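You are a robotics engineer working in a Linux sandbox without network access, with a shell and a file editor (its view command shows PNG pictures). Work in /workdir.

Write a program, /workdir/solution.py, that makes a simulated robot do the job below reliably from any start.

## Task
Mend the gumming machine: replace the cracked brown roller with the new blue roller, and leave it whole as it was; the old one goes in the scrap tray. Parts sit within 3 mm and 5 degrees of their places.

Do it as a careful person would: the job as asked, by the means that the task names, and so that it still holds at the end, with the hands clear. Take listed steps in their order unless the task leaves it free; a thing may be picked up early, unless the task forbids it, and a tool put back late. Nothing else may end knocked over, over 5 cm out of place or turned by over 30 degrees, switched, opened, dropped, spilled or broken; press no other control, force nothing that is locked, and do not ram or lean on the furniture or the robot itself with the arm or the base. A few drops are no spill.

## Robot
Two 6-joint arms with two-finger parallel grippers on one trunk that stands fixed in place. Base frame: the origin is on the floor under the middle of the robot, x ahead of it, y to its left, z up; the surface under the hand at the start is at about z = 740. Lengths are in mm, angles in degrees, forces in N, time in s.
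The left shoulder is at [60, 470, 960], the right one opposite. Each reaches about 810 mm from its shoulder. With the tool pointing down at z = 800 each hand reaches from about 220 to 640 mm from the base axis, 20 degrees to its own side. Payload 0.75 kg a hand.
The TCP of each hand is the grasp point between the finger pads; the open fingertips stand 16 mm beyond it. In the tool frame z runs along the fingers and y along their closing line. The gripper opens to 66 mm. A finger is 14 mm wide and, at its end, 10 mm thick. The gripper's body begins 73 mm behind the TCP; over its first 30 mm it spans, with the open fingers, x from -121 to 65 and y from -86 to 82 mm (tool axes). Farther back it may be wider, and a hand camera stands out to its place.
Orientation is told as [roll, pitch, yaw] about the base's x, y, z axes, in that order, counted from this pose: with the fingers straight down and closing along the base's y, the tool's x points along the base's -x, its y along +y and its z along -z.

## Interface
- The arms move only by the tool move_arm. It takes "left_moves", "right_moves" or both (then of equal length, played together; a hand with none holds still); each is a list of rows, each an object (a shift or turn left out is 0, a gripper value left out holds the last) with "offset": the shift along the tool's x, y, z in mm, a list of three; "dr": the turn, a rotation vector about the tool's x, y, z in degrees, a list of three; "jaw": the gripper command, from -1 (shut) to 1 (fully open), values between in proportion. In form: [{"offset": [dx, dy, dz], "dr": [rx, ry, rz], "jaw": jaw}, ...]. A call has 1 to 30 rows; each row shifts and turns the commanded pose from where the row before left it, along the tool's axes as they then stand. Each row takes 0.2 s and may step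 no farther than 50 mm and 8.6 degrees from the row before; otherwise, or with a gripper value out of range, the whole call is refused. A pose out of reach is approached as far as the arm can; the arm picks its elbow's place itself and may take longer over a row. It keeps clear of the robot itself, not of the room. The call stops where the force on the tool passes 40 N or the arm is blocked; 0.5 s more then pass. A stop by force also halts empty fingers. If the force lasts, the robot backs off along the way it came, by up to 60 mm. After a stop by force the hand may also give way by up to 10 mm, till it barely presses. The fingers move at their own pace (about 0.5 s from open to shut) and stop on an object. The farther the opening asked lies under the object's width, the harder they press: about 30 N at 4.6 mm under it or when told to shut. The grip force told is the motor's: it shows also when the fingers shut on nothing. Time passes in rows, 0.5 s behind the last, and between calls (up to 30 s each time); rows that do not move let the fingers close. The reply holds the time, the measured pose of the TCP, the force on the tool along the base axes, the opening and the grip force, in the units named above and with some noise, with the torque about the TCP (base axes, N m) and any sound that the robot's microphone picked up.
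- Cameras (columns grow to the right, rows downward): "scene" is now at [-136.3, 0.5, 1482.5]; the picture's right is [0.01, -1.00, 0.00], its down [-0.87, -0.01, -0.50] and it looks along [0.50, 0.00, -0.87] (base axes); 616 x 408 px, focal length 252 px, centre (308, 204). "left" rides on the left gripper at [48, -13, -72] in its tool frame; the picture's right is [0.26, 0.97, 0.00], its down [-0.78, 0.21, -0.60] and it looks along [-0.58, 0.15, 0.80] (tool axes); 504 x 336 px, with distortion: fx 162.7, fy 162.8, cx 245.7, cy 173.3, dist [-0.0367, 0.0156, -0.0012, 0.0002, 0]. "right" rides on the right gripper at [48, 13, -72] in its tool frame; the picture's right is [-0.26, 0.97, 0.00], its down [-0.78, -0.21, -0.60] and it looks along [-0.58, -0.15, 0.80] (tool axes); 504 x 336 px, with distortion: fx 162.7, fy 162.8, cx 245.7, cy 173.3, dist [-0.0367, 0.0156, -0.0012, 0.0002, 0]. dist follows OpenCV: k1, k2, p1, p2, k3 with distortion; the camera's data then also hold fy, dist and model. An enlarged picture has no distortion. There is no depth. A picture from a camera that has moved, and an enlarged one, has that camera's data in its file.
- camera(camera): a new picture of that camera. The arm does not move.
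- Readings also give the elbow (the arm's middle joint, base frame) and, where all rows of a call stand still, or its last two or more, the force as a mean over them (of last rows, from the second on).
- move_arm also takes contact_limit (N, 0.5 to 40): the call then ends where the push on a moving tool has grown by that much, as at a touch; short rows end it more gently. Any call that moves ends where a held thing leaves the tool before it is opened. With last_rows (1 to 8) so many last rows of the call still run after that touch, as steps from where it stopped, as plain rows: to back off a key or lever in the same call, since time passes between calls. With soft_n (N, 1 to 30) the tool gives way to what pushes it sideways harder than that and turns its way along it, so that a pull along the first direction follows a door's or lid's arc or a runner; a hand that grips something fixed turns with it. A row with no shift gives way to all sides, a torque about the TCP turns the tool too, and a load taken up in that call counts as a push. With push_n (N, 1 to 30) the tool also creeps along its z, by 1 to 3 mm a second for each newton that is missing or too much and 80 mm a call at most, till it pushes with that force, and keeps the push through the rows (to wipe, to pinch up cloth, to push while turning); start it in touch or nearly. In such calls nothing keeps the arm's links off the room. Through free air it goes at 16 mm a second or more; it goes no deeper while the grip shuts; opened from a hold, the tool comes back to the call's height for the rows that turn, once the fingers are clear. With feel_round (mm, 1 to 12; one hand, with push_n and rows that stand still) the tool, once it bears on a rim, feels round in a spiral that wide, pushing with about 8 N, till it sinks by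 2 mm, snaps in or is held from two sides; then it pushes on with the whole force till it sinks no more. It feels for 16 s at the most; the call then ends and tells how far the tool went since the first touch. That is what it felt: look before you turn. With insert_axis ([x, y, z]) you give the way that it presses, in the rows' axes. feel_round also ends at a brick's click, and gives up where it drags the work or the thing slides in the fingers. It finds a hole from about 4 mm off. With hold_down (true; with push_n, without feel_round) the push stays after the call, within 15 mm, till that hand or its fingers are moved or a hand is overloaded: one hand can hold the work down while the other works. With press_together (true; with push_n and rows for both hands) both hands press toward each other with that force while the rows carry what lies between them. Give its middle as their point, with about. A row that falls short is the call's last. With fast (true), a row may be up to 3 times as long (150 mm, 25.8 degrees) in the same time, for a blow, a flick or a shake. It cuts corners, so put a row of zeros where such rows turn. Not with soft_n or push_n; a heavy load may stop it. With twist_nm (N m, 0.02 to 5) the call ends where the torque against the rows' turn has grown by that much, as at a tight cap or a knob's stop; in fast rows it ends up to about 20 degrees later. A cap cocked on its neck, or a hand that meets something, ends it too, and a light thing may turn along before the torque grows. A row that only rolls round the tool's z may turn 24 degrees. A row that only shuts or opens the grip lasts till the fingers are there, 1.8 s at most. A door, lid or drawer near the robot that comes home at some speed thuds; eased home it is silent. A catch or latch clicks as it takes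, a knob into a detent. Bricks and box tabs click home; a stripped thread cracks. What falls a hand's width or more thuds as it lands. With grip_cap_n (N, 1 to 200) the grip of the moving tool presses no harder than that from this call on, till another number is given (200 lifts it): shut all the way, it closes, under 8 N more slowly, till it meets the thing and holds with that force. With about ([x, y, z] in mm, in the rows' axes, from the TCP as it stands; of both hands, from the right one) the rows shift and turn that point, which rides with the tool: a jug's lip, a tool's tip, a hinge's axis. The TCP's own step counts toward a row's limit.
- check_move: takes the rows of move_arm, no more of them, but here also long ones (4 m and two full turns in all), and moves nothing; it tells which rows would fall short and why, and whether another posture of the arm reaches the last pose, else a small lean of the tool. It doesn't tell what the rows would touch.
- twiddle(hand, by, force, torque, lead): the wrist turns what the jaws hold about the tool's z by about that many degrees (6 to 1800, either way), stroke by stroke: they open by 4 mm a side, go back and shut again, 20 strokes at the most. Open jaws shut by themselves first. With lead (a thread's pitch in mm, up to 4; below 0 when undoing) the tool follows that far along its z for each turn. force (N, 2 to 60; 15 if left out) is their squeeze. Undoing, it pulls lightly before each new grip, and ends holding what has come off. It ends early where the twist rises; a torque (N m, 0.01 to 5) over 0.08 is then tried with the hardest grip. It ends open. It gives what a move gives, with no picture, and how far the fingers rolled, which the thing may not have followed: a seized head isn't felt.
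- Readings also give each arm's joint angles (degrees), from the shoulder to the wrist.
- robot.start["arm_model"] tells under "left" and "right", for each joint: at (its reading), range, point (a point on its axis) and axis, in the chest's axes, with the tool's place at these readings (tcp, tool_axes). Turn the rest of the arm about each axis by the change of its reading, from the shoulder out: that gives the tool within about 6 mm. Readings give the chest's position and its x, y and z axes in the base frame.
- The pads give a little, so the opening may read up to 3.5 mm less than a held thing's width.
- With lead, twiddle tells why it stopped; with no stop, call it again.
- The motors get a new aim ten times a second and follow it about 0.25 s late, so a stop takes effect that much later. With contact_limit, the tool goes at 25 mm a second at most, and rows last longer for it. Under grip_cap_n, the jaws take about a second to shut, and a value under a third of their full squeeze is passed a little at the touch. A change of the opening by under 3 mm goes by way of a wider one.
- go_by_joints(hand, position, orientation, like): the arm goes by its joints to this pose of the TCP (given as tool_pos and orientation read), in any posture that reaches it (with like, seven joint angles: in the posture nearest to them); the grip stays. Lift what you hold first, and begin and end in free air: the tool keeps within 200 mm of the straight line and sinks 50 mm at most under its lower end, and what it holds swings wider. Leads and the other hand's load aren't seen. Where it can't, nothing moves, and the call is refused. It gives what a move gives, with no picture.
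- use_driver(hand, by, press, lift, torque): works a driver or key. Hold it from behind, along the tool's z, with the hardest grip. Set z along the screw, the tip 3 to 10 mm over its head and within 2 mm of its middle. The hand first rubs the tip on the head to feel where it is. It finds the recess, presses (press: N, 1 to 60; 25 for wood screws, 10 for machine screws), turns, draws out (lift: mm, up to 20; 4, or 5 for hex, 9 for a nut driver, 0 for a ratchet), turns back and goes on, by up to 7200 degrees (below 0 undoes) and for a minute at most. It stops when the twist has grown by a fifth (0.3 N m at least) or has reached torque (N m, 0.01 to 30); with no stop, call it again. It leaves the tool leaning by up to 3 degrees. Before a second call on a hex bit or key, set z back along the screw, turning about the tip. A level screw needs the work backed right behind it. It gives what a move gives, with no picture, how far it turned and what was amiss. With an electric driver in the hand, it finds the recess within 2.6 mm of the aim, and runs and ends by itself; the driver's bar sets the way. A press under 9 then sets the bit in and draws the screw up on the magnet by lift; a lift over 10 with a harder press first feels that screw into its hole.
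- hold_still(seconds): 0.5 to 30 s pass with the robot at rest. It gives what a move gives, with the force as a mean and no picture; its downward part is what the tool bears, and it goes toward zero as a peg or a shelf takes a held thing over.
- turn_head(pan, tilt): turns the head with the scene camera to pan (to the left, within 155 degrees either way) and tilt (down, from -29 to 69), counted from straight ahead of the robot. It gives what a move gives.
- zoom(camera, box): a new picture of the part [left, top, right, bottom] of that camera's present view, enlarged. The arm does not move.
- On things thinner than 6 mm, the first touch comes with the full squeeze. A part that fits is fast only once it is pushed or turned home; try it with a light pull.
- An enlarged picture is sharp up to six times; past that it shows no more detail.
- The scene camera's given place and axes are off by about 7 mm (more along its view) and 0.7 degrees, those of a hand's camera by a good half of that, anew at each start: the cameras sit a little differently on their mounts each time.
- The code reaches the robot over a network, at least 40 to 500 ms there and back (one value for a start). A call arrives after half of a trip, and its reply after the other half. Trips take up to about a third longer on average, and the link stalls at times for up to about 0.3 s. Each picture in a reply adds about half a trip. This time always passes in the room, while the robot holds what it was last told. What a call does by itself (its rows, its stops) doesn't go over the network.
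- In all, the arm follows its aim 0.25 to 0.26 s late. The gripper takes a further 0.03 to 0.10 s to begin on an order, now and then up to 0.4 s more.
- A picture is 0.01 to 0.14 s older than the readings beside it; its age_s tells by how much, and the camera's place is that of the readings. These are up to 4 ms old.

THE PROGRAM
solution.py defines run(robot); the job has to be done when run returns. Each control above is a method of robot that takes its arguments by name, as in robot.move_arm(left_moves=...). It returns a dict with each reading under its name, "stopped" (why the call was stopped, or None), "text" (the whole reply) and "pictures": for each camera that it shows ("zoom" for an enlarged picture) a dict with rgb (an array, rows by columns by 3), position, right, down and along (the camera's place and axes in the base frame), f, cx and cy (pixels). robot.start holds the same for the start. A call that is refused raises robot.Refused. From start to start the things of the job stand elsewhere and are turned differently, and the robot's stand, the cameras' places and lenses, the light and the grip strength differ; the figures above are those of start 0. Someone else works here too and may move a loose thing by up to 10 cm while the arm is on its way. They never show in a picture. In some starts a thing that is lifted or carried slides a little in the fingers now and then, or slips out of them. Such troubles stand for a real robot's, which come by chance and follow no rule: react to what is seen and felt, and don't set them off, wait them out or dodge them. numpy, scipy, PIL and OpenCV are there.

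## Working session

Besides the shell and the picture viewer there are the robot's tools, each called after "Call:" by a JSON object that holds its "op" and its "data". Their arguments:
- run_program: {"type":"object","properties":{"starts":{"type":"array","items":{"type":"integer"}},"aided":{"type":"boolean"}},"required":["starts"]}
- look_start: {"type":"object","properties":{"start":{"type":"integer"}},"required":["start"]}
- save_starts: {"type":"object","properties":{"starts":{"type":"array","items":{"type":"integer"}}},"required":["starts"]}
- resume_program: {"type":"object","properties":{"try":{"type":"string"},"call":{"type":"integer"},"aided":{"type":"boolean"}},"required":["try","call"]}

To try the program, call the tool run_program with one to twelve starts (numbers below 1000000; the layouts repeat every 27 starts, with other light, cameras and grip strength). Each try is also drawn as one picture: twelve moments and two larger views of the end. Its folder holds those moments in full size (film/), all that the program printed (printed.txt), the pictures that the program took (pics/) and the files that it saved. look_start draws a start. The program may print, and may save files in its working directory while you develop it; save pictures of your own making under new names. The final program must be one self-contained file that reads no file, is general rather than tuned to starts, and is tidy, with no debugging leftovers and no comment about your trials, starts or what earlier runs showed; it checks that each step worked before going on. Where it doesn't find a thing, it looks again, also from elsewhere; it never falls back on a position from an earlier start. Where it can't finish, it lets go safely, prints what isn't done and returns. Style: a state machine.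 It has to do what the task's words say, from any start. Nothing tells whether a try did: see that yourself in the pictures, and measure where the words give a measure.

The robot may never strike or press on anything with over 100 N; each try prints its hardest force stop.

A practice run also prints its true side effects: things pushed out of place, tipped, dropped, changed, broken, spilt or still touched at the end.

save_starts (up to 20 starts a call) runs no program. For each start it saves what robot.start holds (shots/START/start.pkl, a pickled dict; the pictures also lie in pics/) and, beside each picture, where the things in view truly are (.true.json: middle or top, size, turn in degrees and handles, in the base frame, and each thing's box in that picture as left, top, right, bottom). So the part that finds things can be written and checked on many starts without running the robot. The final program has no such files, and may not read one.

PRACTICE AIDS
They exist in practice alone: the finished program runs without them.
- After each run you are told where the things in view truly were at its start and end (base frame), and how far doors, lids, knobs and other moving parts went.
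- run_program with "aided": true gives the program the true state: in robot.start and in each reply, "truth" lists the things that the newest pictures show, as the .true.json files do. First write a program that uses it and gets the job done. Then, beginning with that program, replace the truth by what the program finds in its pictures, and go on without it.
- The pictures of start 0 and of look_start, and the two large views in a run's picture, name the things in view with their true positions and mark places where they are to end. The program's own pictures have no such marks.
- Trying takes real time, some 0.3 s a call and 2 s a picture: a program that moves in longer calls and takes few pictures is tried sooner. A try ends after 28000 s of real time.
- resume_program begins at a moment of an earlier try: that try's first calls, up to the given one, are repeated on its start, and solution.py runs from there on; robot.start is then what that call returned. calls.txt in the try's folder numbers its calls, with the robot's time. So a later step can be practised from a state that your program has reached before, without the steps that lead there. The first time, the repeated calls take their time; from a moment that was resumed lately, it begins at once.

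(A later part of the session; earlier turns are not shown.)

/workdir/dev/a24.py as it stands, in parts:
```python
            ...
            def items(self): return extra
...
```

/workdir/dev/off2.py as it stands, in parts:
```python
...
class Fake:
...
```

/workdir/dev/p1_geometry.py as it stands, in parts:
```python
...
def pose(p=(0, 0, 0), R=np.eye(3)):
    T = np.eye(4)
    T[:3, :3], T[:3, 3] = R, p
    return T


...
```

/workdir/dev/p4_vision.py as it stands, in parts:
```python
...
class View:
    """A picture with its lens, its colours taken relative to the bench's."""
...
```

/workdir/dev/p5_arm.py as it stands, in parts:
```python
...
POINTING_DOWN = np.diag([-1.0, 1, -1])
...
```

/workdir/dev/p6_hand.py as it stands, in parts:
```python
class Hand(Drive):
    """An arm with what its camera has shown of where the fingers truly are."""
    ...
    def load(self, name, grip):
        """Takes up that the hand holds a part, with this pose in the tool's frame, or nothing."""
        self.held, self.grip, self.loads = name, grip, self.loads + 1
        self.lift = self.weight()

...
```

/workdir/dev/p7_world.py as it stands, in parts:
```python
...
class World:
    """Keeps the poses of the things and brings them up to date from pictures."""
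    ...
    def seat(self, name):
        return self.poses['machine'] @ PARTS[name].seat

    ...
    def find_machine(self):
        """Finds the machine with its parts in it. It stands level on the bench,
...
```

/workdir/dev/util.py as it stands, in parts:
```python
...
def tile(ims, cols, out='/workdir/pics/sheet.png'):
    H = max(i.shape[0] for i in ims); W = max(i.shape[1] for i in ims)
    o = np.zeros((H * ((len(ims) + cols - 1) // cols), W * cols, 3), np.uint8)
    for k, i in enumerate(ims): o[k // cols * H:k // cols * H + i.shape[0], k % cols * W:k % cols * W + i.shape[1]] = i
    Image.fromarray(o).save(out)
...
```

```bash
cd /workdir/dev; cat p7_world.py
```

```text
# ---------------------------------------------------------------- what is where

BENCH = 740.0
LOW = 30.0      # how high an unknown thing on the bench is taken to be
CELL = 2.0
CELLS = grid(np.arange(140, 800, CELL), np.arange(-660, 620, CELL), [BENCH]).reshape(330, 640, 3)
WORK_AREA = grid((220, 740), (-560, 520), [BENCH])
FINGER_VIEW = np.array([(-120, 0, 0), (40, 0, 20), (0, 50, 0), (0, -50, 0)])

# How far a thing may be from where it is thought to be, along and about its own axes.
GUESS_SPREADS = {'furniture': (6, 6, 0, 0, 0, 4), 'roller': (7, 11, 5, 5, 0, 5),
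                 'pipe': (6, 11, 4, 5, 10, 5), 'cap': (4, 4, 0, 0, 0, 15)}
LOOSE_SPREADS = {'furniture': (3, 3, 0, 0, 0, 1.5), 'roller': (3, 3, 3, 3, 0, 2),
                 'pipe': (3, 3, 1, 0.5, 0, 2), 'cap': (3, 3, 0.5, 0, 0, 6)}
HELD_SPREADS = {'roller': (0.3, 2, 1.5, 2.5, 0, 0.3), 'pipe': (0.3, 2, 1.5, 2.5, 1, 0.3),
                'cap': (0.4, 1.5, 1.5, 3, 0.7, 0.7)}
SEATED_SPREADS = {'roller': (0, 0, 3, 1, 0, 0), 'pipe': (0, 0.5, 3, 1, 0, 0), 'cap': (0.5, 1.5, 2.5, 2, 2, 2)}
STAYING_SPREADS = (2, 2, 0, 0, 0, 1.5)
TUMBLED_SPREADS = (3, 3, 3, 3, 8, 3)


def kind_of(name):
    return PARTS[name].kind if name in PARTS else 'furniture'


def cell_of(points):
    index = np.rint((points[..., :2] - CELLS[0, 0, :2]) / CELL).astype(int)
    return np.clip(index[..., 0], 0, CELLS.shape[0] - 1), np.clip(index[..., 1], 0, CELLS.shape[1] - 1)


def disc(radius):
    return cv2.getStructuringElement(cv2.MORPH_ELLIPSE, (2 * int(round(radius / CELL)) + 1,) * 2)


def along_sight(eye, point, height):
    """Where a camera's line of sight to a point has a height."""
    rise = np.asarray(height)[..., None] - eye[2, 3]
    return eye[:3, 3] + (point - eye[:3, 3]) * rise / (point[..., 2:] - eye[2, 3])


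def rod_pose(middle, axis):
    across = unit(np.cross(axis, Z))
    return pose(middle, np.c_[across, unit(axis), np.cross(across, unit(axis))])


def rollings(name, T):
    """A part's pose, turned about its length in those ways that show differently."""
    return [T @ pose(R=turn(Y * roll)) for roll in ((0, -45, 45, 90) if name == 'pipe' else (0,))]


def height_map(things):
    heights = np.zeros(CELLS.shape[:2], np.float32)
    for name, T in things:
        corners, eye = apply(T, SHAPES[name].corners), T[:3, 3] + Z * 1e6
        area = tuple(slice(a, b + 1) for a, b in zip(cell_of(corners.min(0)), cell_of(corners.max(0))))
        reach = SHAPES[name].hits(apply(inv(T), eye), (CELLS[area].reshape(-1, 3) - eye) @ T[:3, :3])[0]
        heights[area] = np.maximum(heights[area], ((1 - reach) * (eye[2] - BENCH)).reshape(heights[area].shape))
    return heights


class World:
    """Keeps the poses of the things and brings them up to date from pictures."""

    def __init__(self, robot, hands):
        self.robot, self.hands, self.poses = robot, hands, {}
        self.lens, self.scene_error, self.colour = None, np.eye(4), {}
        self.bench = self.clutter = self.backdrop = self.unchanged = self.intact = None

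    def turn_head(self, pan, tilt):
        self.robot.turn_head(pan=pan, tilt=tilt)
        self.lens = View(self.robot.camera(camera='scene')['pictures']['scene'], 'scene', 1)

    def camera(self, name):
        if name == 'scene':
            return self.lens.told @ self.scene_error
        return self.hands[name].tool @ self.hands[name].mount

    def corners(self, name):
        return apply(self.poses[name], SHAPES[name].corners)

    def seat(self, name):
        return self.poses['machine'] @ PARTS[name].seat

    def goal(self, name):
        return self.poses['tray'] @ pose(Z * (4 + PARTS[name].foot)) if name == 'brown roller' else self.seat(name)

    def holder(self):
        return next((hand for hand in self.hands.values() if hand.held), None)

    def bodies(self, poses, tools):
        """The shapes and poses of everything known, the grippers included, and the poses of the cameras."""
        shapes, frames = {name: SHAPES[name] for name in poses}, dict(poses, scene=self.camera('scene'))
        for side, tool in tools.items():
            hand = self.hands[side]
            frames[side] = tool @ hand.mount
            for name, shape, shift in ((' +', FINGERS[1], 0.5), (' -', FINGERS[-1], -0.5), (' body', BODIES[side], 0)):
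                shapes[side + name], frames[side + name] = shape, tool @ pose(Y * shift * hand.opening)
        return shapes, frames

    def now(self):
        """The tools' poses; what they hold goes with them."""
        tools = {side: hand.tool for side, hand in self.hands.items()}
        for side, hand in self.hands.items():
            if hand.held:
                self.poses[hand.held] = tools[side] @ hand.grip
        return tools

    def bench_colour(self, camera, picture):
        """The bench's colour in a picture, from the spots where nothing known covers it."""
        view, eye = View(picture, camera, 1), self.camera(camera)
        pixels = np.stack(np.meshgrid(*[np.linspace(4, n - 5, 30) for n in view.size]), -1).reshape(-1, 2)
        rays = np.c_[(pixels - view.centre) / view.f, np.ones(len(pixels))] @ eye[:3, :3].T
        spots = eye[:3, 3] + rays * ((BENCH - eye[2, 3]) / np.minimum(rays[:, 2:], -1e-3))
        colours = sample(picture['rgb'].astype(np.float32), pixels)
        middle = self.poses['machine'][:3, 3] if 'machine' in self.poses else WORK_AREA.mean(0)
        bare = np.all(np.abs(spots - middle - (-15, 50, 0))[:, :2] < (135, 400), 1)
        if self.bench is not None:
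            bare &= (self.bench[cell_of(spots)] > 0) & (self.clutter[cell_of(spots)] == 0)
        shapes, frames = self.bodies(self.poses, self.now())
        for name, shape in shapes.items():
            T = inv(frames[name])
            bare &= shape.hits(apply(T, eye[:3, 3]), rays @ T[:3, :3].T)[0] == np.inf
        known = self.colour.get(camera, self.colour.get('scene'))
        if known is not None:
            red, yellow, light = tones(colours / known)
            bare &= (np.hypot(red, yellow) < 0.3) & (light > -0.7)
        if bare.sum() < 12:
            return np.median(colours, 0) if known is None else known
        colours = colours[bare]
        self.colour[camera] = np.median(colours[colours.mean(1) >= np.percentile(colours.mean(1), 35)], 0)
        return self.colour[camera]

    def snap(self, camera, points, margin=1.25):
        """A picture enlarged on some points."""
        lens = self.lens if camera == 'scene' else self.hands[camera].lens
        pixels = np.clip(lens.pixels(apply(inv(self.camera(camera)), points)), 0, lens.size)
        half = lens.size / 2 * np.clip(np.max(np.ptp(pixels, axis=0) * margin / lens.size), 1 / 6, 0.8)
        middle = np.clip((pixels.min(0) + pixels.max(0)) / 2, half, lens.size - half)
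        reply = self.robot.zoom(camera=camera, box=[float(v) for v in (*(middle - half), *(middle + half))])
        picture = reply['pictures']['zoom']
        if camera != 'scene':
            self.hands[camera].pictured(picture)
        return View(picture, camera, self.bench_colour(camera, picture))

    def on_bench(self, mask, wide):
        """Marks the bench's cells at which some pixels of the scene camera's view point."""
        pixels = wide.pixels(apply(inv(self.camera('scene')), CELLS))
        return ((sample(mask.astype(np.float32), pixels) > 0.5) & wide.inside(pixels)).astype(np.uint8)

    def overview(self):
        """The scene camera's wide view. It also tells where a lost part can't be:
        where all looks as it first did, and none of the things of the job was then."""
        wide = self.snap('scene', WORK_AREA, 1)
        if self.backdrop is not None:
            same = np.abs(cv2.GaussianBlur(wide.rgb, (0, 0), 1.0) - self.backdrop).max(2) < 0.12
            self.unchanged = cv2.erode(self.on_bench(same, wide), disc(12))
        return wide

    def hand_view(self, hand):
        return self.snap(hand.side, apply(hand.tool, FINGER_VIEW))

    def load_view(self, hand):
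        """The scene camera's view of the machine and of what a hand holds over it."""
        self.now()
        return self.snap('scene', np.vstack([self.corners('machine'), self.corners(hand.held)]), 1.1)

    def fit(self, views, loose, hand=None, fixed=(), rough=True, slack=1.5, seed=0):
        """Fits the poses of loose things (each with its spreads), and the hand's, to the views."""
        tools = self.now()
        root = np.linalg.cholesky(hand.doubt() * slack ** 2 + np.diag([0.6] * 3 + [0.2] * 3) ** 2) if hand else None
        free = {name: np.flatnonzero(spread) for name, spread in loose.items()}
        spread = np.concatenate([np.ones(6 if hand else 0), *[np.take(loose[name], free[name]) for name in loose]])

        def place(x):
            poses, moved = dict(self.poses), dict(tools)
            if hand:
                moved[hand.side], x = bridged(tools[hand.side], root @ x[:6]), x[6:]
                if hand.held:
                    poses[hand.held] = moved[hand.side] @ hand.grip
            for name, index in free.items():
                change = np.zeros(6)
                change[index], x = x[:len(index)], x[len(index):]
                resting = kind_of(name) == 'cap' and not (hand and hand.held == name)
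                poses[name] = bridged(poses[name], change) if resting else poses[name] @ step(change)
            return self.bodies(poses, moved)[1]

        fit = Fit(views, self.bodies(self.poses, tools)[0], [*loose, *fixed], place, spread, rough, seed)
        if hand:
            fit.tool = fit.frames[hand.side + ' body']
            fit.scatter = root @ np.linalg.inv(fit.information)[:6, :6] @ root.T
        return fit

    def find_mount(self, hand, least):
        """Measures from the fingertips in its picture where a hand's camera sits.
        Tells whether more than the share `least` of their outline showed."""
        view = self.snap(hand.side, apply(hand.tool, grid((-14, 14), (-45, 45), (-10, 20))))
        view.rgb *= 0.65        # This makes the fingers' lit faces count as black too.
        tips = {str(side): finger_tip(side) for side in BOTH}
        frames = {str(side): pose(Y * side * hand.opening / 2) for side in BOTH}
        fit = Fit([view], tips, list(tips), lambda x: {hand.side: step(x) @ hand.told_mount, **frames},
                  [4, 4, 4, 0.2, 0.2, 0.2])
        if fit.score > least:
            hand.mount = fit.frames[hand.side]
        return fit.score > least

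    def look(self, hand, loose=(), from_afar=False):
        """Measures where the hand truly is, and where the loose things named lie or how they sit in the hand.
        Returns how well the pictures bear out each thing that should show in them."""
        views = [self.hand_view(hand), self.load_view(hand)] if from_afar else [self.hand_view(hand)]
        spreads = {name: HELD_SPREADS[kind_of(name)] if name == hand.held else
                   TUMBLED_SPREADS if self.tumbled(name) else LOOSE_SPREADS[kind_of(name)] for name in loose}
        fixed = [name for name in self.poses
                 if name not in (*loose, hand.held) and (name in ('machine', 'rest') or self.in_machine(name))]
        fits = []
        for seed, slack in enumerate((1, 1.8, 1, 3)):
            wider = {name: np.multiply(spread, slack) for name, spread in spreads.items()}
            fits.append(self.fit(views, wider, hand, fixed, True, 1.5 * slack, seed))
            fit = max(fits, key=lambda f: f.score + sum(f.support[n] for n in loose))
            if fit.score > 0.5 and all(fit.support[n] > 0.5 for n in loose):
                break
        support = {n: fit.support[n] for n in fit.fitted if fit.count[n] > 5}
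        if fit.score > 0.35:
            hand.note(hand.read, fit.tool, fit.scatter)
            for name in loose:
                if support.get(name, 0) > 0.3:
                    self.poses[name] = fit.frames[name]
                    if name == hand.held:
                        hand.grip = inv(fit.tool) @ fit.frames[name]
        self.now()
        return support

    def covered(self, view, names):
        """Marks the pixels of a view that show some things."""
        covered = np.zeros(view.size[::-1], np.uint8)
        for name in names:
            for solid in SHAPES[name].solids:
                pixels = view.pixels(apply(inv(self.camera(view.camera)) @ self.poses[name], solid.corners))
                cv2.fillConvexPoly(covered, cv2.convexHull(np.rint(pixels).astype(np.int32)), 1)
        return covered

    def guesses(self, name, view, height, count=4):
        """The likeliest few poses of a thing that lies level with its origin so high over the bench."""
        to_camera = inv(self.camera(view.camera))
        spots, yaws = CELLS[35:290:3, 50:590:3].reshape(-1, 3) + Z * height, np.arange(-90, 90, 7.5)
        spots = spots[view.inside(view.pixels(apply(to_camera, spots)))]
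        scores = np.zeros((len(spots), len(yaws)))
        unexplained = 1 - self.covered(view, [other for other in self.poses if other in PARTS and other != name])
        for material, weight, shown, beside in marks(name):
            chance = cv2.GaussianBlur((likeness(material, view.rgb) * unexplained).astype(np.float32), (0, 0), 1.5)
            for i, yaw in enumerate(yaws):
                offsets = np.vstack([shown, beside]) @ (to_camera[:3, :3] @ turn(Z * yaw)).T
                pixels = view.pixels(apply(to_camera, spots)[:, None] + offsets)
                values = sample(chance, pixels)
                scores[:, i] += weight * (values[:, :len(shown)].mean(1) - values[:, len(shown):].mean(1))
        if self.unchanged is not None and name in PARTS:
            lines = along_sight(self.camera(view.camera), spots[:, None], BENCH + np.arange(10, 150, 10.0))
            scores[self.unchanged[cell_of(along_sight(self.camera('scene'), lines, BENCH))].all(1)] = 0
        found = []
        while len(found) < count and scores.size and scores.max() > 0.15:
            spot, yaw = np.unravel_index(np.argmax(scores), scores.shape)
            found.append(flat(*spots[spot], yaws[yaw]))
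            scores[np.linalg.norm(spots - spots[spot], axis=1) < 45] = 0
        return found

    def find_machine(self):
        """Finds the machine with its parts in it. It stands level on the bench,
        which shows the scene camera's error."""
        names = ['machine', *(name for name in PARTS if name != 'blue roller')]
        seats = {name: PARTS[name].seat if name in PARTS else np.eye(4) for name in names}
        for guess in self.guesses('machine', self.overview(), 0):
            view, eye = self.snap('scene', apply(guess, SHAPES['machine'].corners)), self.camera('scene')
            for seed in range(3):
                fit = Fit([view], {name: SHAPES[name] for name in names}, names,
                          lambda x: dict({name: guess @ step(x) @ seats[name] for name in names}, scene=eye),
                          [12, 8, 12, 0.8, 0.8, 4], True, seed)
                if fit.score > 0.55:
                    seen = fit.frames['machine']
< truncated lines 280-289 >
...It mustn't be another part over again, nor the bright gum pan, nor a roller without its bushes."""
        T, view = fit.frames[name], fit.views[0]
        twin = any(np.linalg.norm((T - other)[:3, 3]) < 12
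                   for part, other in self.poses.items() if part in PARTS and part != name)
        if twin or fit.count[name] < 10:
            return False
        if name == 'brown roller' and self.lies_on(T, 'tray'):      # The tray tints its outline, but not its middle.
            axis = view.pixels(apply(inv(self.camera(view.camera)) @ T, grid([0], np.arange(-80, 81, 10), [0])))
            if likeness('brown', sample(view.rgb, axis)).mean() > 0.25:
                return fit.support[name] > 0.3
        pan = name == 'steel roller' and np.all(np.abs((inv(self.poses['machine']) @ T)[:3, 3]) < (47, 40, 70))
        return fit.support[name] > least and (fit.count['brass'] < 10 and not pan or fit.support['brass'] > 0.1)

    def confirm(self, name, guesses, view, spreads, least=0.5):
        """Fits one thing to a view, starting from each of some guesses. Of the results that the picture bears out,
        it keeps the one that explains the most, and tells how well it is borne out (0 if there is none)."""
        before, fits = self.poses.pop(name, None), []
        for seed, guess in itertools.product(range(2), guesses):
            if not fits or len(guesses) > 1:
                self.poses[name] = guess
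                fit = self.fit([view], {name: spreads}, seed=seed)
                fits += [fit] * int(self.likely(name, fit, least))
        best = max(fits, key=lambda fit: fit.merit(name), default=None)
        self.poses[name] = best.frames[name] if best else before
        if self.poses[name] is None:
            del self.poses[name]
        return best.support[name] if best else 0

    def stayed(self, name, wide):
        """Whether a loose thing still shows where it was, or else is hidden."""
        fit = self.fit([wide], {name: STAYING_SPREADS}, rough=False)
        return fit.support[name] > 0.25 or fit.count[name] < 0.2 * SHAPES[name].length.sum() / 25

    def slid(self, name, view):
        """A rod looks much the same when it is shifted along its axis.
        Tells whether a view shows that it is, and takes that up."""
        shapes, frames = self.bodies(self.poses, self.now())
        fits = [Fit([view], shapes, [name], lambda x: {**frames, name: frames[name] @ pose(x + Y * shift)},
                    (0.5, 2, 0.5), False) for shift in sorted(range(-105, 106, 7), key=abs)]
        best = max(fits, key=lambda fit: fit.merit(name))
        shift = (inv(frames[name]) @ best.frames[name])[1, 3]
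        if abs(shift) < 6 or best.merit(name) < 1.15 * abs(fits[0].merit(name)) + 3:
            return False
        self.poses[name] = frames[name] @ pose(Y * shift)
        if self.holder():
            self.holder().grip = self.holder().grip @ pose(Y * shift)
        return True

    def relocate(self, name, wide, handled):
        """Brings a loose thing's pose up to date: it is sought where it was, and then all over a wide view.
        One that was just handled gets a close look in any case."""
        if name in self.poses:
            last = [self.poses[name]]
            if name not in PARTS:       # The tray's and the rest's edges look much the same when shifted lengthwise.
                astray = [T for T in self.guesses(name, wide, 0, 1) if np.linalg.norm((T - last[0])[:3, 3]) > 14]
                if astray and self.find(name, wide):
                    return True
            if not handled and self.confirm(name, last, wide, STAYING_SPREADS, 0.45):
                return True
            close = self.snap(wide.camera, self.corners(name), 1.4)
            if any(self.confirm(name, last, close, np.multiply(STAYING_SPREADS, slack)) for slack in (1, 3)):
                return True
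            del self.poses[name]
        return self.find(name, wide)

    def stances(self, name, guess, eye):
        """Poses of a part that show about as the guess would: a cap on each of its faces,
        a rod sloping to or from the eye, or level on top of something."""
        line = along_sight(eye, guess[:3, 3], BENCH + np.arange(10, 160, 2.0))
        if kind_of(name) == 'cap':
            over = line[:, 2] - BENCH - height_map(self.poses.items())[cell_of(line)]
            faces = [(12, turn(X * tilt)) for tilt in (0, 58, 90, 180, -90, -58)]
            faces += [(foot, turn(Z * yaw) @ turn(Y * tilt))
                      for foot, tilt in ((16, 46), (19, 90)) for yaw in range(0, 360, 45)]
            poses = [pose(spot - Z * (height - foot), guess[:3, :3] @ R) for foot, R in faces
                     for spot, height in zip(line, over) if -0.5 <= height - foot < 1.5]
        else:
            away = unit(np.cross(guess[:3, 1], np.cross(line[0] - line[1], guess[:3, 1])))
            poses = [guess, *(rod_pose(line[30], guess[:3, 1] + slope * away) for slope in (-0.8, -0.4, 0, 0.4, 0.8))]
            clear = self.gaps_under(name, line, np.tile(guess[:3, 1], (len(line), 1))).min(1) > -1.5
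            on_top = line[1:][clear[1:] & ~clear[:-1]]
            poses += [pose(spot, guess[:3, :3]) for spot in on_top if spot[2] > guess[2, 3] + 15]
        poses += [self.seat(name)] * int(np.linalg.norm(line - self.seat(name)[:3, 3], axis=1).min() < 25)
        return [rolled for T in poses for rolled in rollings(name, T)]

    def find(self, name, wide):
        """Looks for a thing all over a wide view, and at the likely places closely."""
        kind, eye = kind_of(name), self.camera(wide.camera)
        for guess in self.guesses(name, wide, {'furniture': 0, 'roller': 22, 'pipe': 9, 'cap': 12}[kind]):
            close = self.snap(wide.camera, apply(guess, SHAPES[name].corners), 1.4)
            stances = self.stances(name, guess, eye) if name in PARTS else [guess]
            support = self.confirm(name, stances, close, GUESS_SPREADS[kind])
            if support and kind in ('roller', 'pipe') and not self.seated(name):
                for trust, least in ((0, support - 0.12), (0.6, 0.4)):
                    borne = rollings(name, self.borne(name, eye, trust))
                    if self.confirm(name, borne, close, (2, 2, 1, 0.5, 10 * (kind == 'pipe'), 1), least):
                        break
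                else:
                    if support < 0.58:      # A faint likeness that nothing bears is no rod.
                        del self.poses[name]
                        continue
                T = self.poses[name]
                if T[2, 2] > 0.95 and abs(T[2, 1]) < 0.02:
                    self.poses[name] = flat(*T[:3, 3], yaw_of(T))
            if support:
                return True
        return False

    def end_play(self, name, view):
        """Measures, if its ends show, how far along its axis a seated roller lies
        from where the intact machine had its own."""
        seat, shifts = self.seat(name), np.arange(-5, 5.1, 0.25)

        def ends(view, eye, shifts):
            down = unit(np.cross(seat[:3, 3] - eye[:3, 3], seat[:3, 1]))
            along = np.outer(BOTH, np.arange(81, 93.6, 0.5)) + np.reshape(shifts, (-1, 1, 1))
            points = seat[:3, 3] + along[..., None, None] * seat[:3, 1]
            points = points - np.arange(9)[:, None] * down * np.sign(down[2])
            light = sample(np.log(view.rgb.mean(2) + 0.2), view.pixels(apply(inv(eye), points)))
            return unit(np.diff(light, axis=2).reshape(len(along), 2, -1))
        match = np.sum(ends(*self.intact, [0]) * ends(view, self.camera('scene'), shifts), 2).mean(1)
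        if match.max() > 0.35:
            found = seat[1, 3] + shifts[np.argmax(match)]
            self.poses[name] = shifted(self.poses[name], Y * (found - self.poses[name][1, 3]))

    def inspect(self, name, view):
        """Measures whether a part that was just put into the machine is down in its seat.
        Tells whether it shows at all."""
        down = self.fit([view], {name: (0.3, 1, 0.5, 0, 0, 0)}, rough=False)
        free = self.fit([view], {name: SEATED_SPREADS[kind_of(name)]})
        higher = free.frames[name][2, 3] > self.poses[name][2, 3] + 1
        if higher and free.support[name] > max(down.support[name] + 0.1, 0.4):
            self.poses[name] = free.frames[name]
        return max(down.support[name], free.support[name]) > 0.3

    def gaps_under(self, name, middles, axes):
        """For rods with these middles and axes: how far each half is over what lies under it."""
        heights = height_map(thing for thing in self.poses.items() if thing[0] != name)
        ys, share = np.linspace(-112, 112, 58), np.array([-0.8, -0.45, 0, 0.45, 0.8])
        radius = np.where(np.abs(ys) < 90, PARTS[name].foot, 8.5)[:, None, None]
        belly = (middles[:, None, None] + axes[:, None, None] * ys[:, None, None] + radius
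                 * (unit(np.cross(axes, Z))[:, None, None] * share[:, None] - Z * np.sqrt(1 - share[:, None] ** 2)))
        return (belly[..., 2] - BENCH - heights[cell_of(belly)]).reshape(len(middles), 2, -1).min(2)

    def borne(self, name, eye, trust):
        """One picture leaves a rod's ends free along the lines of sight. This gives the pose in which both halves bear
        on what lies under them. A degree off the axis that was seen counts as much as a gap of `trust` mm."""
        heights = BENCH + np.arange(6, 210, 1.5)
        ends = [along_sight(eye, apply(self.poses[name], Y * 112 * end), heights) for end in BOTH]
        first, second = np.reshape(np.broadcast_arrays(ends[0][:, None], ends[1]), (2, -1, 3))
        stretch = np.abs(np.linalg.norm(first - second, axis=1) - 224)
        near = stretch < max(6, stretch.min() + 1)
        middles, axes, stretch = (first + second)[near] / 2, unit(first - second)[near], stretch[near]
        gaps = np.abs(self.gaps_under(name, middles, axes)).sum(1)
        turned = np.degrees(np.linalg.norm(axes - self.poses[name][:3, 1], axis=1))
        best = np.argmin(gaps + 0.7 * stretch + 3 * np.abs(axes[:, 2]) + trust * turned)
        return rod_pose(middles[best], axes[best])

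    def map_bench(self, wide):
        """Maps the bench's top, and what stands on it that is none of the things known.
        What is large and stands behind the machine is taken for an instruction board, which leans back."""
        smooth = cv2.GaussianBlur(wide.rgb, (0, 0), 1.0)
        red, yellow, light = tones(smooth)
        slope = np.linalg.norm(np.gradient(np.log(smooth + 0.03), axis=(0, 1)), axis=0).max(2)
        plain = (np.hypot(red, yellow) < 0.16) & (red + yellow > -0.12) & (np.abs(light + 0.15) < 0.45) & (slope < 0.03)
        covered = self.covered(wide, self.poses)
        if self.backdrop is None and all(name in self.poses for name in PARTS):
            self.backdrop = np.where(covered[..., None], np.inf, smooth)
        plain, covered = self.on_bench(plain, wide), self.on_bench(covered, wide)
        labels = ndimage.label(cv2.morphologyEx(plain & ~covered, cv2.MORPH_OPEN, disc(4)))[0]
        around = apply(self.poses['machine'], grid((-80, -70, 0, 160), np.arange(-170, 171, 10), [0]))
        by_machine = labels[cell_of(around)]
        bare = np.isin(labels, by_machine[by_machine > 0]).astype(np.uint8)
        if not bare.any():
            raise Setback("the bench doesn't show")
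        bench = cv2.fillConvexPoly(np.zeros_like(bare), cv2.convexHull(cv2.findNonZero(bare)), 1)
        self.bench = bench if self.bench is None else self.bench | bench
        known = bare | cv2.dilate(covered, disc(12))
        strange = cv2.morphologyEx(1 - (known | plain & self.bench), cv2.MORPH_OPEN, disc(7))
        behind = CELLS[..., 0] > self.poses['machine'][0, 3] + 70
        low = strange & (cv2.erode(self.bench, disc(8)) | behind)
        boards = cv2.morphologyEx((1 - known) * behind, cv2.MORPH_OPEN, np.ones((80, 25), np.uint8))
        boards |= cv2.morphologyEx(boards & self.bench, cv2.MORPH_CLOSE, np.ones((1, 61), np.uint8))
        slopes = boards * np.minimum(LOW + 2 * CELL * np.cumsum(boards, 0), 270)
        self.clutter = np.maximum(LOW * low, slopes).astype(np.float32)

    def avoid(self, place):
        """Keeps a place free of parts till the bench is mapped anew."""
        self.clutter[np.linalg.norm(CELLS[..., :2] - place[:2, 3], axis=2) < 25] = LOW

    def in_machine(self, name):
        """Whether a part lies in or on the machine, if only with one end."""
        if name not in self.poses:
            return False
        along = np.outer((0, -0.9, -0.5, 0.5, 0.9), Y * SHAPES[name].corners[:, 1].max())
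        x, y, z = apply(inv(self.poses['machine']) @ self.poses[name], along).T
        return bool(np.any((np.abs(x) < 45) & (np.abs(y) < 125) & (z > (15, 45, 45, 45, 45))))

    def seated(self, name):
        """Whether a part is in its seat, or nearly."""
        known = name in PARTS and name in self.poses
        return known and np.linalg.norm(self.poses[name][:3, 3] - self.seat(name)[:3, 3]) < 5

    def tumbled(self, name):
        """Whether a part that isn't round lies on none of its broad faces."""
        up = np.abs(self.poses[name][2, :3])
        return {'pipe': up[2], 'cap': up.max()}.get(kind_of(name), 1) < 0.995

    def loose(self):
        """The things that are neither in their seats nor in a hand."""
        return [name for name in ('tray', 'rest', *PARTS)
                if not self.seated(name) and all(hand.held != name for hand in self.hands.values())]

    def lies_on(self, T, name):
        """Whether a place is over the tray or the rest."""
        half = SHAPES[name].corners.max(0)[:2]
        return name in self.poses and bool(np.all(np.abs(apply(inv(self.poses[name]), T[:3, 3])[:2]) < half))

    def covers(self, other, name):
        """Whether one part has to be out of the machine before another can get to its goal."""
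        if other not in PARTS or other == name or not self.in_machine(other):
            return False
        if name == 'brown roller':
            return self.in_machine(name) and self.poses[other][2, 3] > self.poses[name][2, 3]
        return other == 'brown roller' or PARTS[other].seat[2, 3] > PARTS[name].seat[2, 3]

    def done(self, name):
        """Whether a part lies where the job wants it."""
        if name not in self.poses or 'tray' not in self.poses or self.holder() and self.holder().held == name:
            return False
        if name == 'brown roller':
            ends = apply(inv(self.poses['tray']) @ self.poses[name], [Y * 115, Y * -115])
            return bool(np.all(np.abs(ends) < (62, 142, 32)))
        T = inv(self.seat(name)) @ self.poses[name]
        straight = np.abs(T[1, 1]) if kind_of(name) == 'roller' else min(abs(T[0, 0]), abs(T[1, 1]), T[2, 2])
        return np.linalg.norm(T[:3, 3]) < 2.6 and straight > np.cos(np.radians(4))

    def next_part(self):
        return next((name for name in PARTS if not self.done(name)), None)
```

```bash
cd /workdir/runs/031_start21; cat printed.txt | cut -c1-220; wc -l calls.txt; sed -n '515,560p' calls.txt | cut -c1-260
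```

```text
lift: stopped in row 2 (left hand): the held thing left the tool; the commanded pose is now the measured one
grasp: the steel roller isn't between the fingers
grasp: the steel roller isn't between the fingers
reach: the steel roller isn't where it was
lift: stopped in row 8 (right hand): the held thing left the tool; the commanded pose is now the measured one
choose: no way is free to go on with the pipe
reach: the right cap isn't where it was
reach: stopped in row 11 (right hand): the force on the tool passed its limit at 60 N (the readings are from after the stop); the commanded pose is now the measured one
reach: stopped in row 12 (right hand): the force on the tool passed its limit at 47 N (the readings are from after the stop); the commanded pose is now the measured one
reach: stopped in row 12 (right hand): the force on the tool passed its limit at 43 N (the readings are from after the stop); the commanded pose is now the measured one
reach: stopped in row 12 (right hand): the force on the tool passed its limit at 42 N (the readings are from after the stop); the commanded pose is now the measured one
reach: stopped in row 12 (right hand): the force on the tool passed its limit at 44 N (the readings are from after the stop); the commanded pose is now the measured one
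reach: stopped in row 12 (right hand): the force on the tool passed its limit at 44 N (the readings are from after the stop); the commanded pose is now the measured one
reach: stopped in row 12 (right hand): the force on the tool passed its limit at 44 N (the readings are from after the stop); the commanded pose is now the measured one
reach: stopped in row 12 (right hand): the force on the tool passed its limit at 50 N (the readings are from after the stop); the commanded pose is now the measured one
reach: stopped in row 12 (right hand): the force on the tool passed its limit at 45 N (the readings are from after the stop); the commanded pose is now the measured one
reach: stopped in row 12 (right hand): the force on the tool passed its limit at 50 N (the readings are from after the stop); the commanded pose is now the measured one
reach: stopped in row 12 (right hand): the force on the tool passed its limit at 43 N (the readings are from after the stop); the commanded pose is now the measured one
reach: stopped in row 12 (right hand): the force on the tool passed its limit at 44 N (the readings are from after the stop); the commanded pose is now the measured one
reach: stopped in row 12 (right hand): the force on the tool passed its limit at 50 N (the readings are from after the stop); the commanded pose is now the measured one
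Not done: the pipe, the left cap, the right cap
717 calls.txt
515 980.9 s move_arm
516 982.0 s move_arm
517 983.1 s move_arm
518 984.2 s move_arm
519 986.4 s move_arm
520 987.5 s move_arm
521 988.7 s move_arm
522 989.8 s move_arm
523 991.3 s move_arm
524 996.4 s move_arm
525 996.6 s zoom
526 997.1 s zoom
527 1001.3 s zoom
528 1032.5 s move_arm
529 1033.6 s move_arm
530 1033.8 s zoom
531 1034.2 s zoom
532 1067.3 s move_arm
533 1067.6 s zoom
534 1070.8 s move_arm
535 1071.9 s move_arm
536 1073.1 s move_arm
537 1073.3 s zoom
538 1075.4 s move_arm
539 1075.6 s zoom
540 1077.9 s move_arm
541 1079.0 s move_arm
542 1080.1 s move_arm
543 1081.6 s move_arm
544 1085.1 s move_arm
545 1085.4 s zoom
546 1085.9 s zoom
547 1089.5 s zoom
548 1115.0 s move_arm
549 1115.3 s zoom
550 1119.3 s move_arm
551 1120.4 s move_arm
552 1121.5 s move_arm
553 1122.6 s move_arm
554 1124.2 s move_arm
555 1128.3 s move_arm
556 1128.5 s zoom
557 1129.0 s zoom
558 1151.5 s move_arm
559 1151.7 s zoom
560 1155.8 s move_arm
```

```bash
cd /workdir/dev; cat off3.py; cat a48.py; cat mk.sh lg.sh ev.sh fs.py
```

```text
exec(open('/workdir/dev/off2.py').read())
import copy
def load_run(run,s):
    D=pickle.load(open(f'/workdir/runs/{run:03d}_start{s}/log.pkl','rb'))
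    fs=sorted(glob.glob(f'/workdir/runs/{run:03d}_start{s}/pics/*.png'),key=lambda f:int(f.split('/')[-1].split('_')[0]))
    def pic(k):
        f=fs[3+k]
        p={a:(np.array(v) if isinstance(v,list) else v) for a,v in json.load(open(f[:-4]+'.json')).items()}
        p['rgb']=np.array(Image.open(f).convert('RGB')); p['file']=f.split('/')[-1][:-4]; return p
    D['pic']=pic; D['s']=s; D['npics']=len(fs)-3
    return D
def restore(D,L):
    r=Fake(D['s']); hands={k:Hand(r,k) for k in ('left','right')}
    for k,h in hands.items():
        vars(h).update(copy.deepcopy(L['hands'][k])); last=h.sightings.pop()
        loads=h.loads; h.loads=last[1]; h.note(h.forward(last[0]),last[2],last[3]-np.diag([0.25]*3+[0.07]*3)**2); h.loads=loads
    W=World(r,hands); W.lens=View(D['pic'](0),'scene',1); W.scene_error=L['scene_error']; W.poses=dict(L['poses']); W.colour=dict(L['colour'])
    r.queue=[D['pic'](k) for k in range(L['pic'],min(L['pic']+2,D['npics']))]
    return W
def last_fits():
    out=[]; init=Fit.__init__
    def f(self,*a,**k): init(self,*a,**k); out.append(self)
    Fit.__init__=f; return out
exec(open('off4.py').read())
import os
F=last_fits()
def first_survey(run,s):
    for l in open(f'/workdir/runs/{run:03d}_start{s}/log.txt'):
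        m=re.match(r'(\d+)   pose ',l)
        if m: return int(m[1])
def replay_find(run,s,n,name):
    "find a part anew in the survey that ended at call n, with the close pictures which that survey took"
    D0,W0=state_at(run,s,first_survey(run,s)); W0.map_bench(D0['wide'])
    D,W=state_at(run,s,n); W.backdrop=W0.backdrop; W.snap=lambda *a:D['wide']; W.overview(); was=W.poses.pop(name,None); M=inv(W.poses['machine'])
    Z_=[x for x in D['log'][:n] if x[0] in('zoom','camera')]; closes=[view_of(W,D['pic'](k)) for k in range(D['k'],len(Z_))]
    def snap(cam,pts,margin=1.25):
        ok=[v for v in closes if v.inside(v.pixels(apply(inv(W.camera('scene')),pts))).mean()>0.85]
        return max(ok or closes[:1],key=lambda v:v.f[0])
    print([(M@g)[:2,3].round().tolist() for g in W.guesses(name,D['wide'],{'roller':22,'pipe':9,'cap':12}[kind_of(name)])])
    W.snap=snap; del F[:]; r=W.find(name,D['wide'])
    best=sorted(F,key=lambda f:-f.count[name]*(f.support[name]-.3))[:4]
    print(run,s,n,name,r,(M@W.poses[name])[:3,3] if r else '', 'tilt %.0f'%np.degrees(np.arccos(W.poses[name][2,2])) if r else '','was',None if was is None else (M@was)[:3,3],' | '.join('%.2f/%d brass %.2f/%d'%(f.support[name],f.count[name],f.support['brass'],f.count['brass']) for f in best),flush=True)
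    return D,W
if __name__=='__main__':
  for a in [(20,42,162,'steel roller'),(20,43,47,'left cap'),(20,28,231,'brown roller'),(20,29,128,'pipe')]: replay_find(*a)
  for s in (31,33,39,36):
    L=open(f'/workdir/runs/020_start{s}/log.txt').read().split('\n'); name=None
    for l in L:
        m=re.match(r'\d+ INJECTED ([a-z ]+) \[',l)
        if m: name=m[1]
        m=name and re.match(r'(\d+)   pose '+name,l)
        if m: replay_find(20,s,int(m[1]),name); name=None
#!/bin/sh
cd /workdir/dev; cat p1_geometry.py p2_shapes.py p3_models.py p4_vision.py p5_arm.py p6_hand.py p7_world.py p8_plan.py p9_job.py "$@" > ../solution.py; cd /tmp; python -c "exec(open('/workdir/solution.py').read())"
#!/bin/sh
# lg.sh run start : the state lines of a log
grep -E "^[0-9]+ ([A-Z]| move)" /workdir/runs/$(printf %03d $1)_start$2/log.txt | sed -E "s/\('([a-z ]+)', '([a-z]+)'\)//; s/ +/ /g" | awk '/CHOOSE|SETBACK|STOP/{printf "\n"} /GRASP|LIFT|CARRY|RELEASE|HEARD|CHOOSE/{next} {printf "%s| ", $0}' | cut -c1-330
#!/bin/sh
# ev.sh run start : moves, setbacks and the poses of parts after setbacks
python - "$@" <<'PY'
import sys,re
L=open('/workdir/runs/%03d_start%s/log.txt'%(int(sys.argv[1]),sys.argv[2])).read().split('\n')
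lo=int(sys.argv[3]) if len(sys.argv)>3 else 0; name=None; show=False; out=[]
for l in L:
    l=re.sub(' +',' ',l)
    if not re.match(r'\d+ ',l) or int(l.split()[0])<lo: continue
    m=re.match(r'(\d+) move ([a-z ]+?) (left|right) cost (\S+) (take.*) \S+s$',l)
    if m: name=m[2]; out.append(('\n' if show else ' | ')+f'{m[1]} {name} {m[3][0].upper()} {m[4]}'+(' '+m[5]+'\n' if show else '')); show=False
    elif 'INJECTED' in l or 'SETBACK' in l and 'purpose' not in l: out.append('\n'+l[:95]); show=True
    elif show and name and re.match(r'\d+ pose '+name,l): out.append('\n'+l)
print(re.sub('\n+','\n',''.join(out)))
PY
import sys,glob,cv2,numpy as np
from util import tile
run,start,cols,scale=int(sys.argv[1]),sys.argv[2],int(sys.argv[3]),float(sys.argv[4])
d=f'/workdir/runs/{run:03d}_start{start}'; ims=[]
for a in sys.argv[5:]:
    if a[0]=='p': fs=glob.glob(f'{d}/pics/{int(a[1:]):03d}_*.png')
    elif '-' in a: fs=[f'{d}/fit{i:03d}.jpg' for i in range(int(a.split('-')[0]),int(a.split('-')[1])+1)]
    else: fs=[f'{d}/fit{int(a):03d}.jpg']
    for f in fs:
        im=cv2.imread(f)
        if im is None: continue
        im=cv2.resize(im[...,::-1],(int(504*scale),int(334*scale)),interpolation=cv2.INTER_AREA if scale<1 else cv2.INTER_CUBIC)
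        cv2.putText(im,f.split('/')[-1][:6],(4,im.shape[0]-5),0,.45,(0,255,255),1); ims.append(im)
tile(ims,cols)
```

```bash
cd /workdir/dev; cat off2.py | head -40; cat off.py 2>/dev/null | head -30; for n in 21 48 75 102 129 156; do ls -d /workdir/runs/*_start$n 2>/dev/null; done; ls /workdir/runs/031_start21 | head; python - <<'E'
import json,glob,numpy as np
np.set_printoptions(precision=2,suppress=True,linewidth=200)
fs=sorted(glob.glob('/workdir/runs/031_start21/pics/*.json'),key=lambda f:int(f.split('/')[-1].split('_')[0]))
print(len(fs))
for f in fs[-75:-45]:
    j=json.load(open(f)); print(f.split('/')[-1],np.array(j['position']),np.array(j['along']),j.get('time'))
print(j.keys())
E
```

```text
import sys,pickle,glob,numpy as np,cv2
from util import *
for f in ('p1_geometry','p2_shapes','p3_models','p4_vision','p5_arm','p6_hand','p7_world','p8_plan'): exec(open(f'/workdir/dev/{f}.py').read(),globals())
np.set_printoptions(precision=1,suppress=True,linewidth=200)
class Fake:
    def __init__(s,start): s.start=pickle.load(open(f'/workdir/shots/{start%27}/start.pkl','rb')); s.queue=[]
    def zoom(s,**k): return {'pictures':{'zoom':s.queue.pop(0)}}
def world_of(run,start):
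    "World with machine found, from the first pictures of a run"
    P=pics(run,start); r=Fake(start); hands={s:Hand(r,s) for s in ('left','right')}
    for h in hands.values(): h.read=pose((240,-h.sign*470,1060),POINTING_DOWN)
    W=World(r,hands); i=[k for k,p in enumerate(P) if 'scene' in p['file']][-1]
    W.lens=View(P[i],'scene',1); r.queue=P[i+1:i+3]
    assert W.find_machine()
    return W,P
def view_of(W,p,cam='scene'): return View(p,cam,W.bench_colour(cam,p))
import sys,time,pickle; sys.path.insert(0,'/workdir/dev')
from util import *
for f in ('p1_geometry','p2_shapes','p3_models','p4_vision','p5_arm','bundle'): exec(open(f'/workdir/dev/{f}.py').read())
np.set_printoptions(precision=1,suppress=True,linewidth=170)
def bench(p,M,C=None):
    v=View(p,'c',1); g=np.array([(x,y,0) for x in range(-150,151,8) for y in range(-180,251,8) if abs(x)>62 or abs(y)>145])
    px=v.pixels(apply(inv(v.told if C is None else C)@M,g)); c=sample(v.rgb,px[v.inside(px)]); c=c[c.mean(1)>110]
    return np.median(c,0) if len(c)>10 else np.array([200,185,165.])
def wire(im,v,C,T,shape,col=(0,255,0),up=1):
    for s in shape.solids:
        for a,b,r,n1,n2,cr in s.edges:
            p=(v.pixels(apply(inv(C)@T,np.array([a,b])))+.5)*up-.5
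            if np.abs(p).max()<5000: cv2.line(im,tuple((p[0]*16).astype(int)),tuple((p[1]*16).astype(int)),col,1,cv2.LINE_AA,4)
/workdir/runs/031_start21
calls.txt
film
film.png
pics
printed.txt
solution.py
164
482_zoom.json [-124.7   -0.  1496. ] [ 0.64 -0.   -0.77] None
484_zoom.json [ 306.3 -160.2  989. ] [-0.17 -0.69 -0.7 ] None
486_zoom.json [ 306.5 -160.3  895.5] [-0.16 -0.68 -0.71] None
488_zoom.json [ 307.6 -162.5  853. ] [-0.17 -0.69 -0.71] None
489_zoom.json [ 307.7 -162.6  853. ] [-0.17 -0.69 -0.71] None
490_zoom.json [-124.7   -0.  1496. ] [ 0.64 -0.   -0.77] None
506_zoom.json [ 442.1 -112.7  975.9] [ 0.15  0.69 -0.71] None
507_zoom.json [-124.6   -0.  1496. ] [ 0.64 -0.   -0.77] None
508_zoom.json [-124.6   -0.  1496. ] [ 0.64 -0.   -0.77] None
511_zoom.json [ 439.9 -111.6  951. ] [ 0.15  0.68 -0.71] None
512_zoom.json [-124.6   -0.  1496. ] [ 0.64 -0.   -0.77] None
546_zoom.json [-124.7   -0.  1496. ] [ 0.64 -0.   -0.77] None
547_zoom.json [-124.7   -0.  1496. ] [ 0.64 -0.   -0.77] None
549_zoom.json [ 317.3 -120.7  990.3] [ 0.16  0.67 -0.72] None
553_zoom.json [ 319.3 -123.1  893.7] [ 0.15  0.67 -0.72] None
555_zoom.json [ 320.4 -123.2  852.6] [ 0.16  0.68 -0.71] None
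556_zoom.json [ 320.4 -123.4  852.2] [ 0.16  0.68 -0.71] None
557_zoom.json [-124.7   -0.  1496. ] [ 0.64 -0.   -0.77] None
575_zoom.json [-124.7   -0.  1496. ] [ 0.64 -0.   -0.77] None
576_zoom.json [-124.7   -0.  1496. ] [ 0.64 -0.   -0.77] None
577_zoom.json [-124.7   -0.  1496. ] [ 0.64 -0.   -0.77] None
581_zoom.json [-124.7   -0.  1496. ] [ 0.64 -0.   -0.77] None
582_zoom.json [-124.7   -0.  1496. ] [ 0.64 -0.   -0.77] None
584_zoom.json [ 439.5 -384.3  996.7] [ 0.57 -0.16 -0.8 ] None
588_zoom.json [ 435.1 -385.3  909. ] [ 0.56 -0.17 -0.81] None
590_zoom.json [ 438.5 -384.8  872.2] [ 0.57 -0.16 -0.8 ] None
596_zoom.json [-124.7   -0.  1496. ] [ 0.64 -0.   -0.77] None
597_zoom.json [-124.7   -0.  1496. ] [ 0.64 -0.   -0.77] None
598_zoom.json [-124.7   -0.  1496. ] [ 0.64 -0.   -0.77] None
601_zoom.json [ 340.1 -180.9  963.3] [ 0.08  0.94 -0.33] None
dict_keys(['position', 'right', 'down', 'along', 'f', 'cx', 'cy', 'age_s'])
```

```bash
cd /workdir/dev; cat util.py; cat > a80.py <<'E'
"world of the clean run 031_start21 at the moment before the force stops"
exec(open('off2.py').read())
import json
d='/workdir/runs/031_start21/pics/'
def pic(n):
    f=glob.glob(d+'%03d_*.png'%n)[0]
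    p={a:(np.array(v) if isinstance(v,list) else v) for a,v in json.load(open(f[:-4]+'.json')).items()}
    p['rgb']=np.array(Image.open(f).convert('RGB')); p['file']=f; return p
fs=sorted(glob.glob(d+'*.png'),key=lambda f:int(f.split('/')[-1].split('_')[0]))
print([f.split('/')[-1][:-4] for f in fs[:16]])
print([f.split('/')[-1][:-4] for f in fs[-48:]])
E
python a80.py
```

```text
import json, glob, numpy as np, cv2
from PIL import Image
def rundir(n, start=None):
    g = sorted(glob.glob(f'/workdir/runs/{n:03d}_*'))
    return g[0]
def load(n, i, name='*'):
    f = glob.glob(f'{rundir(n)}/pics/{i:03d}_{name}.png')[0]
    d = json.load(open(f[:-4] + '.json'))
    d = {k: (np.array(v) if isinstance(v, list) else v) for k, v in d.items()}
    d['rgb'] = np.array(Image.open(f).convert('RGB'))
    return d
def tile(ims, cols, out='/workdir/pics/sheet.png'):
    H = max(i.shape[0] for i in ims); W = max(i.shape[1] for i in ims)
    o = np.zeros((H * ((len(ims) + cols - 1) // cols), W * cols, 3), np.uint8)
    for k, i in enumerate(ims): o[k // cols * H:k // cols * H + i.shape[0], k % cols * W:k % cols * W + i.shape[1]] = i
    Image.fromarray(o).save(out)
def pics(run, start):
    d = glob.glob(f'/workdir/runs/{run:03d}_start{start}')[0]
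    out = []
    for f in sorted(glob.glob(d + '/pics/*.png'), key=lambda f: int(f.split('/')[-1].split('_')[0])):
        p = {k: (np.array(v) if isinstance(v, list) else v) for k, v in json.load(open(f[:-4] + '.json')).items()}
        p['rgb'] = np.array(Image.open(f).convert('RGB')); p['file'] = f.split('/')[-1][:-4]
        out.append(p)
    return out
def truth(start):
    return {x['name']: x for x in json.load(open(f'/workdir/shots/{start % 27}/pics/000_scene.true.json'))['things']}
def draw(fit, k=0, up=1.0):
    n = 0
    for e in fit.sets:
        if e.view is fit.views[k]: break
        n += len(e.pixel)
    v = fit.views[k]
    im = np.clip(v.rgb * [200, 185, 165], 0, 255).astype(np.uint8)
    im = cv2.resize(im, None, fx=up, fy=up, interpolation=cv2.INTER_CUBIC)
    if not fit.sets or e.view is not v: return im
    for i, (p, r) in enumerate(zip(e.pixel, e.run)):
        good = fit.quality[n + i] > .12 and abs(fit.miss[n + i]) < 1.5
        c = (0, 255, 0) if good else (0, 120, 255) if e.hidden[i] else (255, 0, 255)
        a, b = ((p + .5 - .25 * r) * up - .5) * 16, ((p + .5 + .25 * r) * up - .5) * 16
        cv2.line(im, tuple(a.astype(int)), tuple(b.astype(int)), c, 1, cv2.LINE_AA, 4)
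    return im
['000_scene', '000_left', '000_right', '005_scene', '006_zoom', '007_zoom', '010_zoom', '011_zoom', '015_zoom', '016_zoom', '019_zoom', '020_zoom', '021_zoom', '022_zoom', '029_zoom', '032_zoom']
['597_zoom', '598_zoom', '601_zoom', '608_zoom', '609_zoom', '612_zoom', '619_zoom', '620_zoom', '622_zoom', '629_zoom', '630_zoom', '633_zoom', '640_zoom', '641_zoom', '643_zoom', '647_zoom', '649_zoom', '650_zoom', '665_zoom', '666_zoom', '682_zoom', '683_zoom', '684_zoom', '686_zoom', '693_zoom', '694_zoom', '697_zoom', '704_zoom', '705_zoom', '707_zoom', '714_zoom', '715_zoom', '717_zoom', '725_zoom', '726_zoom', '728_zoom', '735_zoom', '736_zoom', '738_zoom', '746_zoom', '747_zoom', '749_zoom', '756_zoom', '757_zoom', '759_zoom', '766_zoom', '767_zoom', '770_zoom']
```

```bash
cd /workdir/dev; cat > a80.py <<'E'
"world of the clean run 031_start21 at the moment before the force stops"
exec(open('off2.py').read())
import json
d='/workdir/runs/031_start21/pics/'
def pic(n):
    f=glob.glob(d+'%03d_*.png'%n)[0]
    p={a:(np.array(v) if isinstance(v,list) else v) for a,v in json.load(open(f[:-4]+'.json')).items()}
    p['rgb']=np.array(Image.open(f).convert('RGB')); p['file']=f; return p
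def world21(n=596):
    r=Fake(21); hands={s:Hand(r,s) for s in ('left','right')}
    for h in hands.values(): h.read=pose((240,-h.sign*470,1060),POINTING_DOWN)
    W=World(r,hands); W.lens=View(pic(5),'scene',1); r.queue=[pic(6),pic(7)]
    assert W.find_machine()
    for k in list(W.poses):
        if k!='machine': del W.poses[k]
    W.poses['blue roller']=W.seat('blue roller'); W.poses['steel roller']=W.seat('steel roller')
    return W
if __name__=='__main__':
    W=world21()
    for n in (575,576,577,581,582,596,597,598): print(n,pic(n)['f'])
    ims=[pic(n)['rgb'] for n in (597,598,601,609)]
    tile([cv2.resize(i,(616,408)) for i in ims],2)
E
python a80.py
```

```text
Traceback (most recent call last):
  File "/workdir/dev/a80.py", line 19, in <module>
    W=world21()
  File "/workdir/dev/a80.py", line 10, in world21
    r=Fake(21); hands={s:Hand(r,s) for s in ('left','right')}
  File "<string>", line 6, in __init__
FileNotFoundError: [Errno 2] No such file or directory: '/workdir/shots/21/start.pkl'
```

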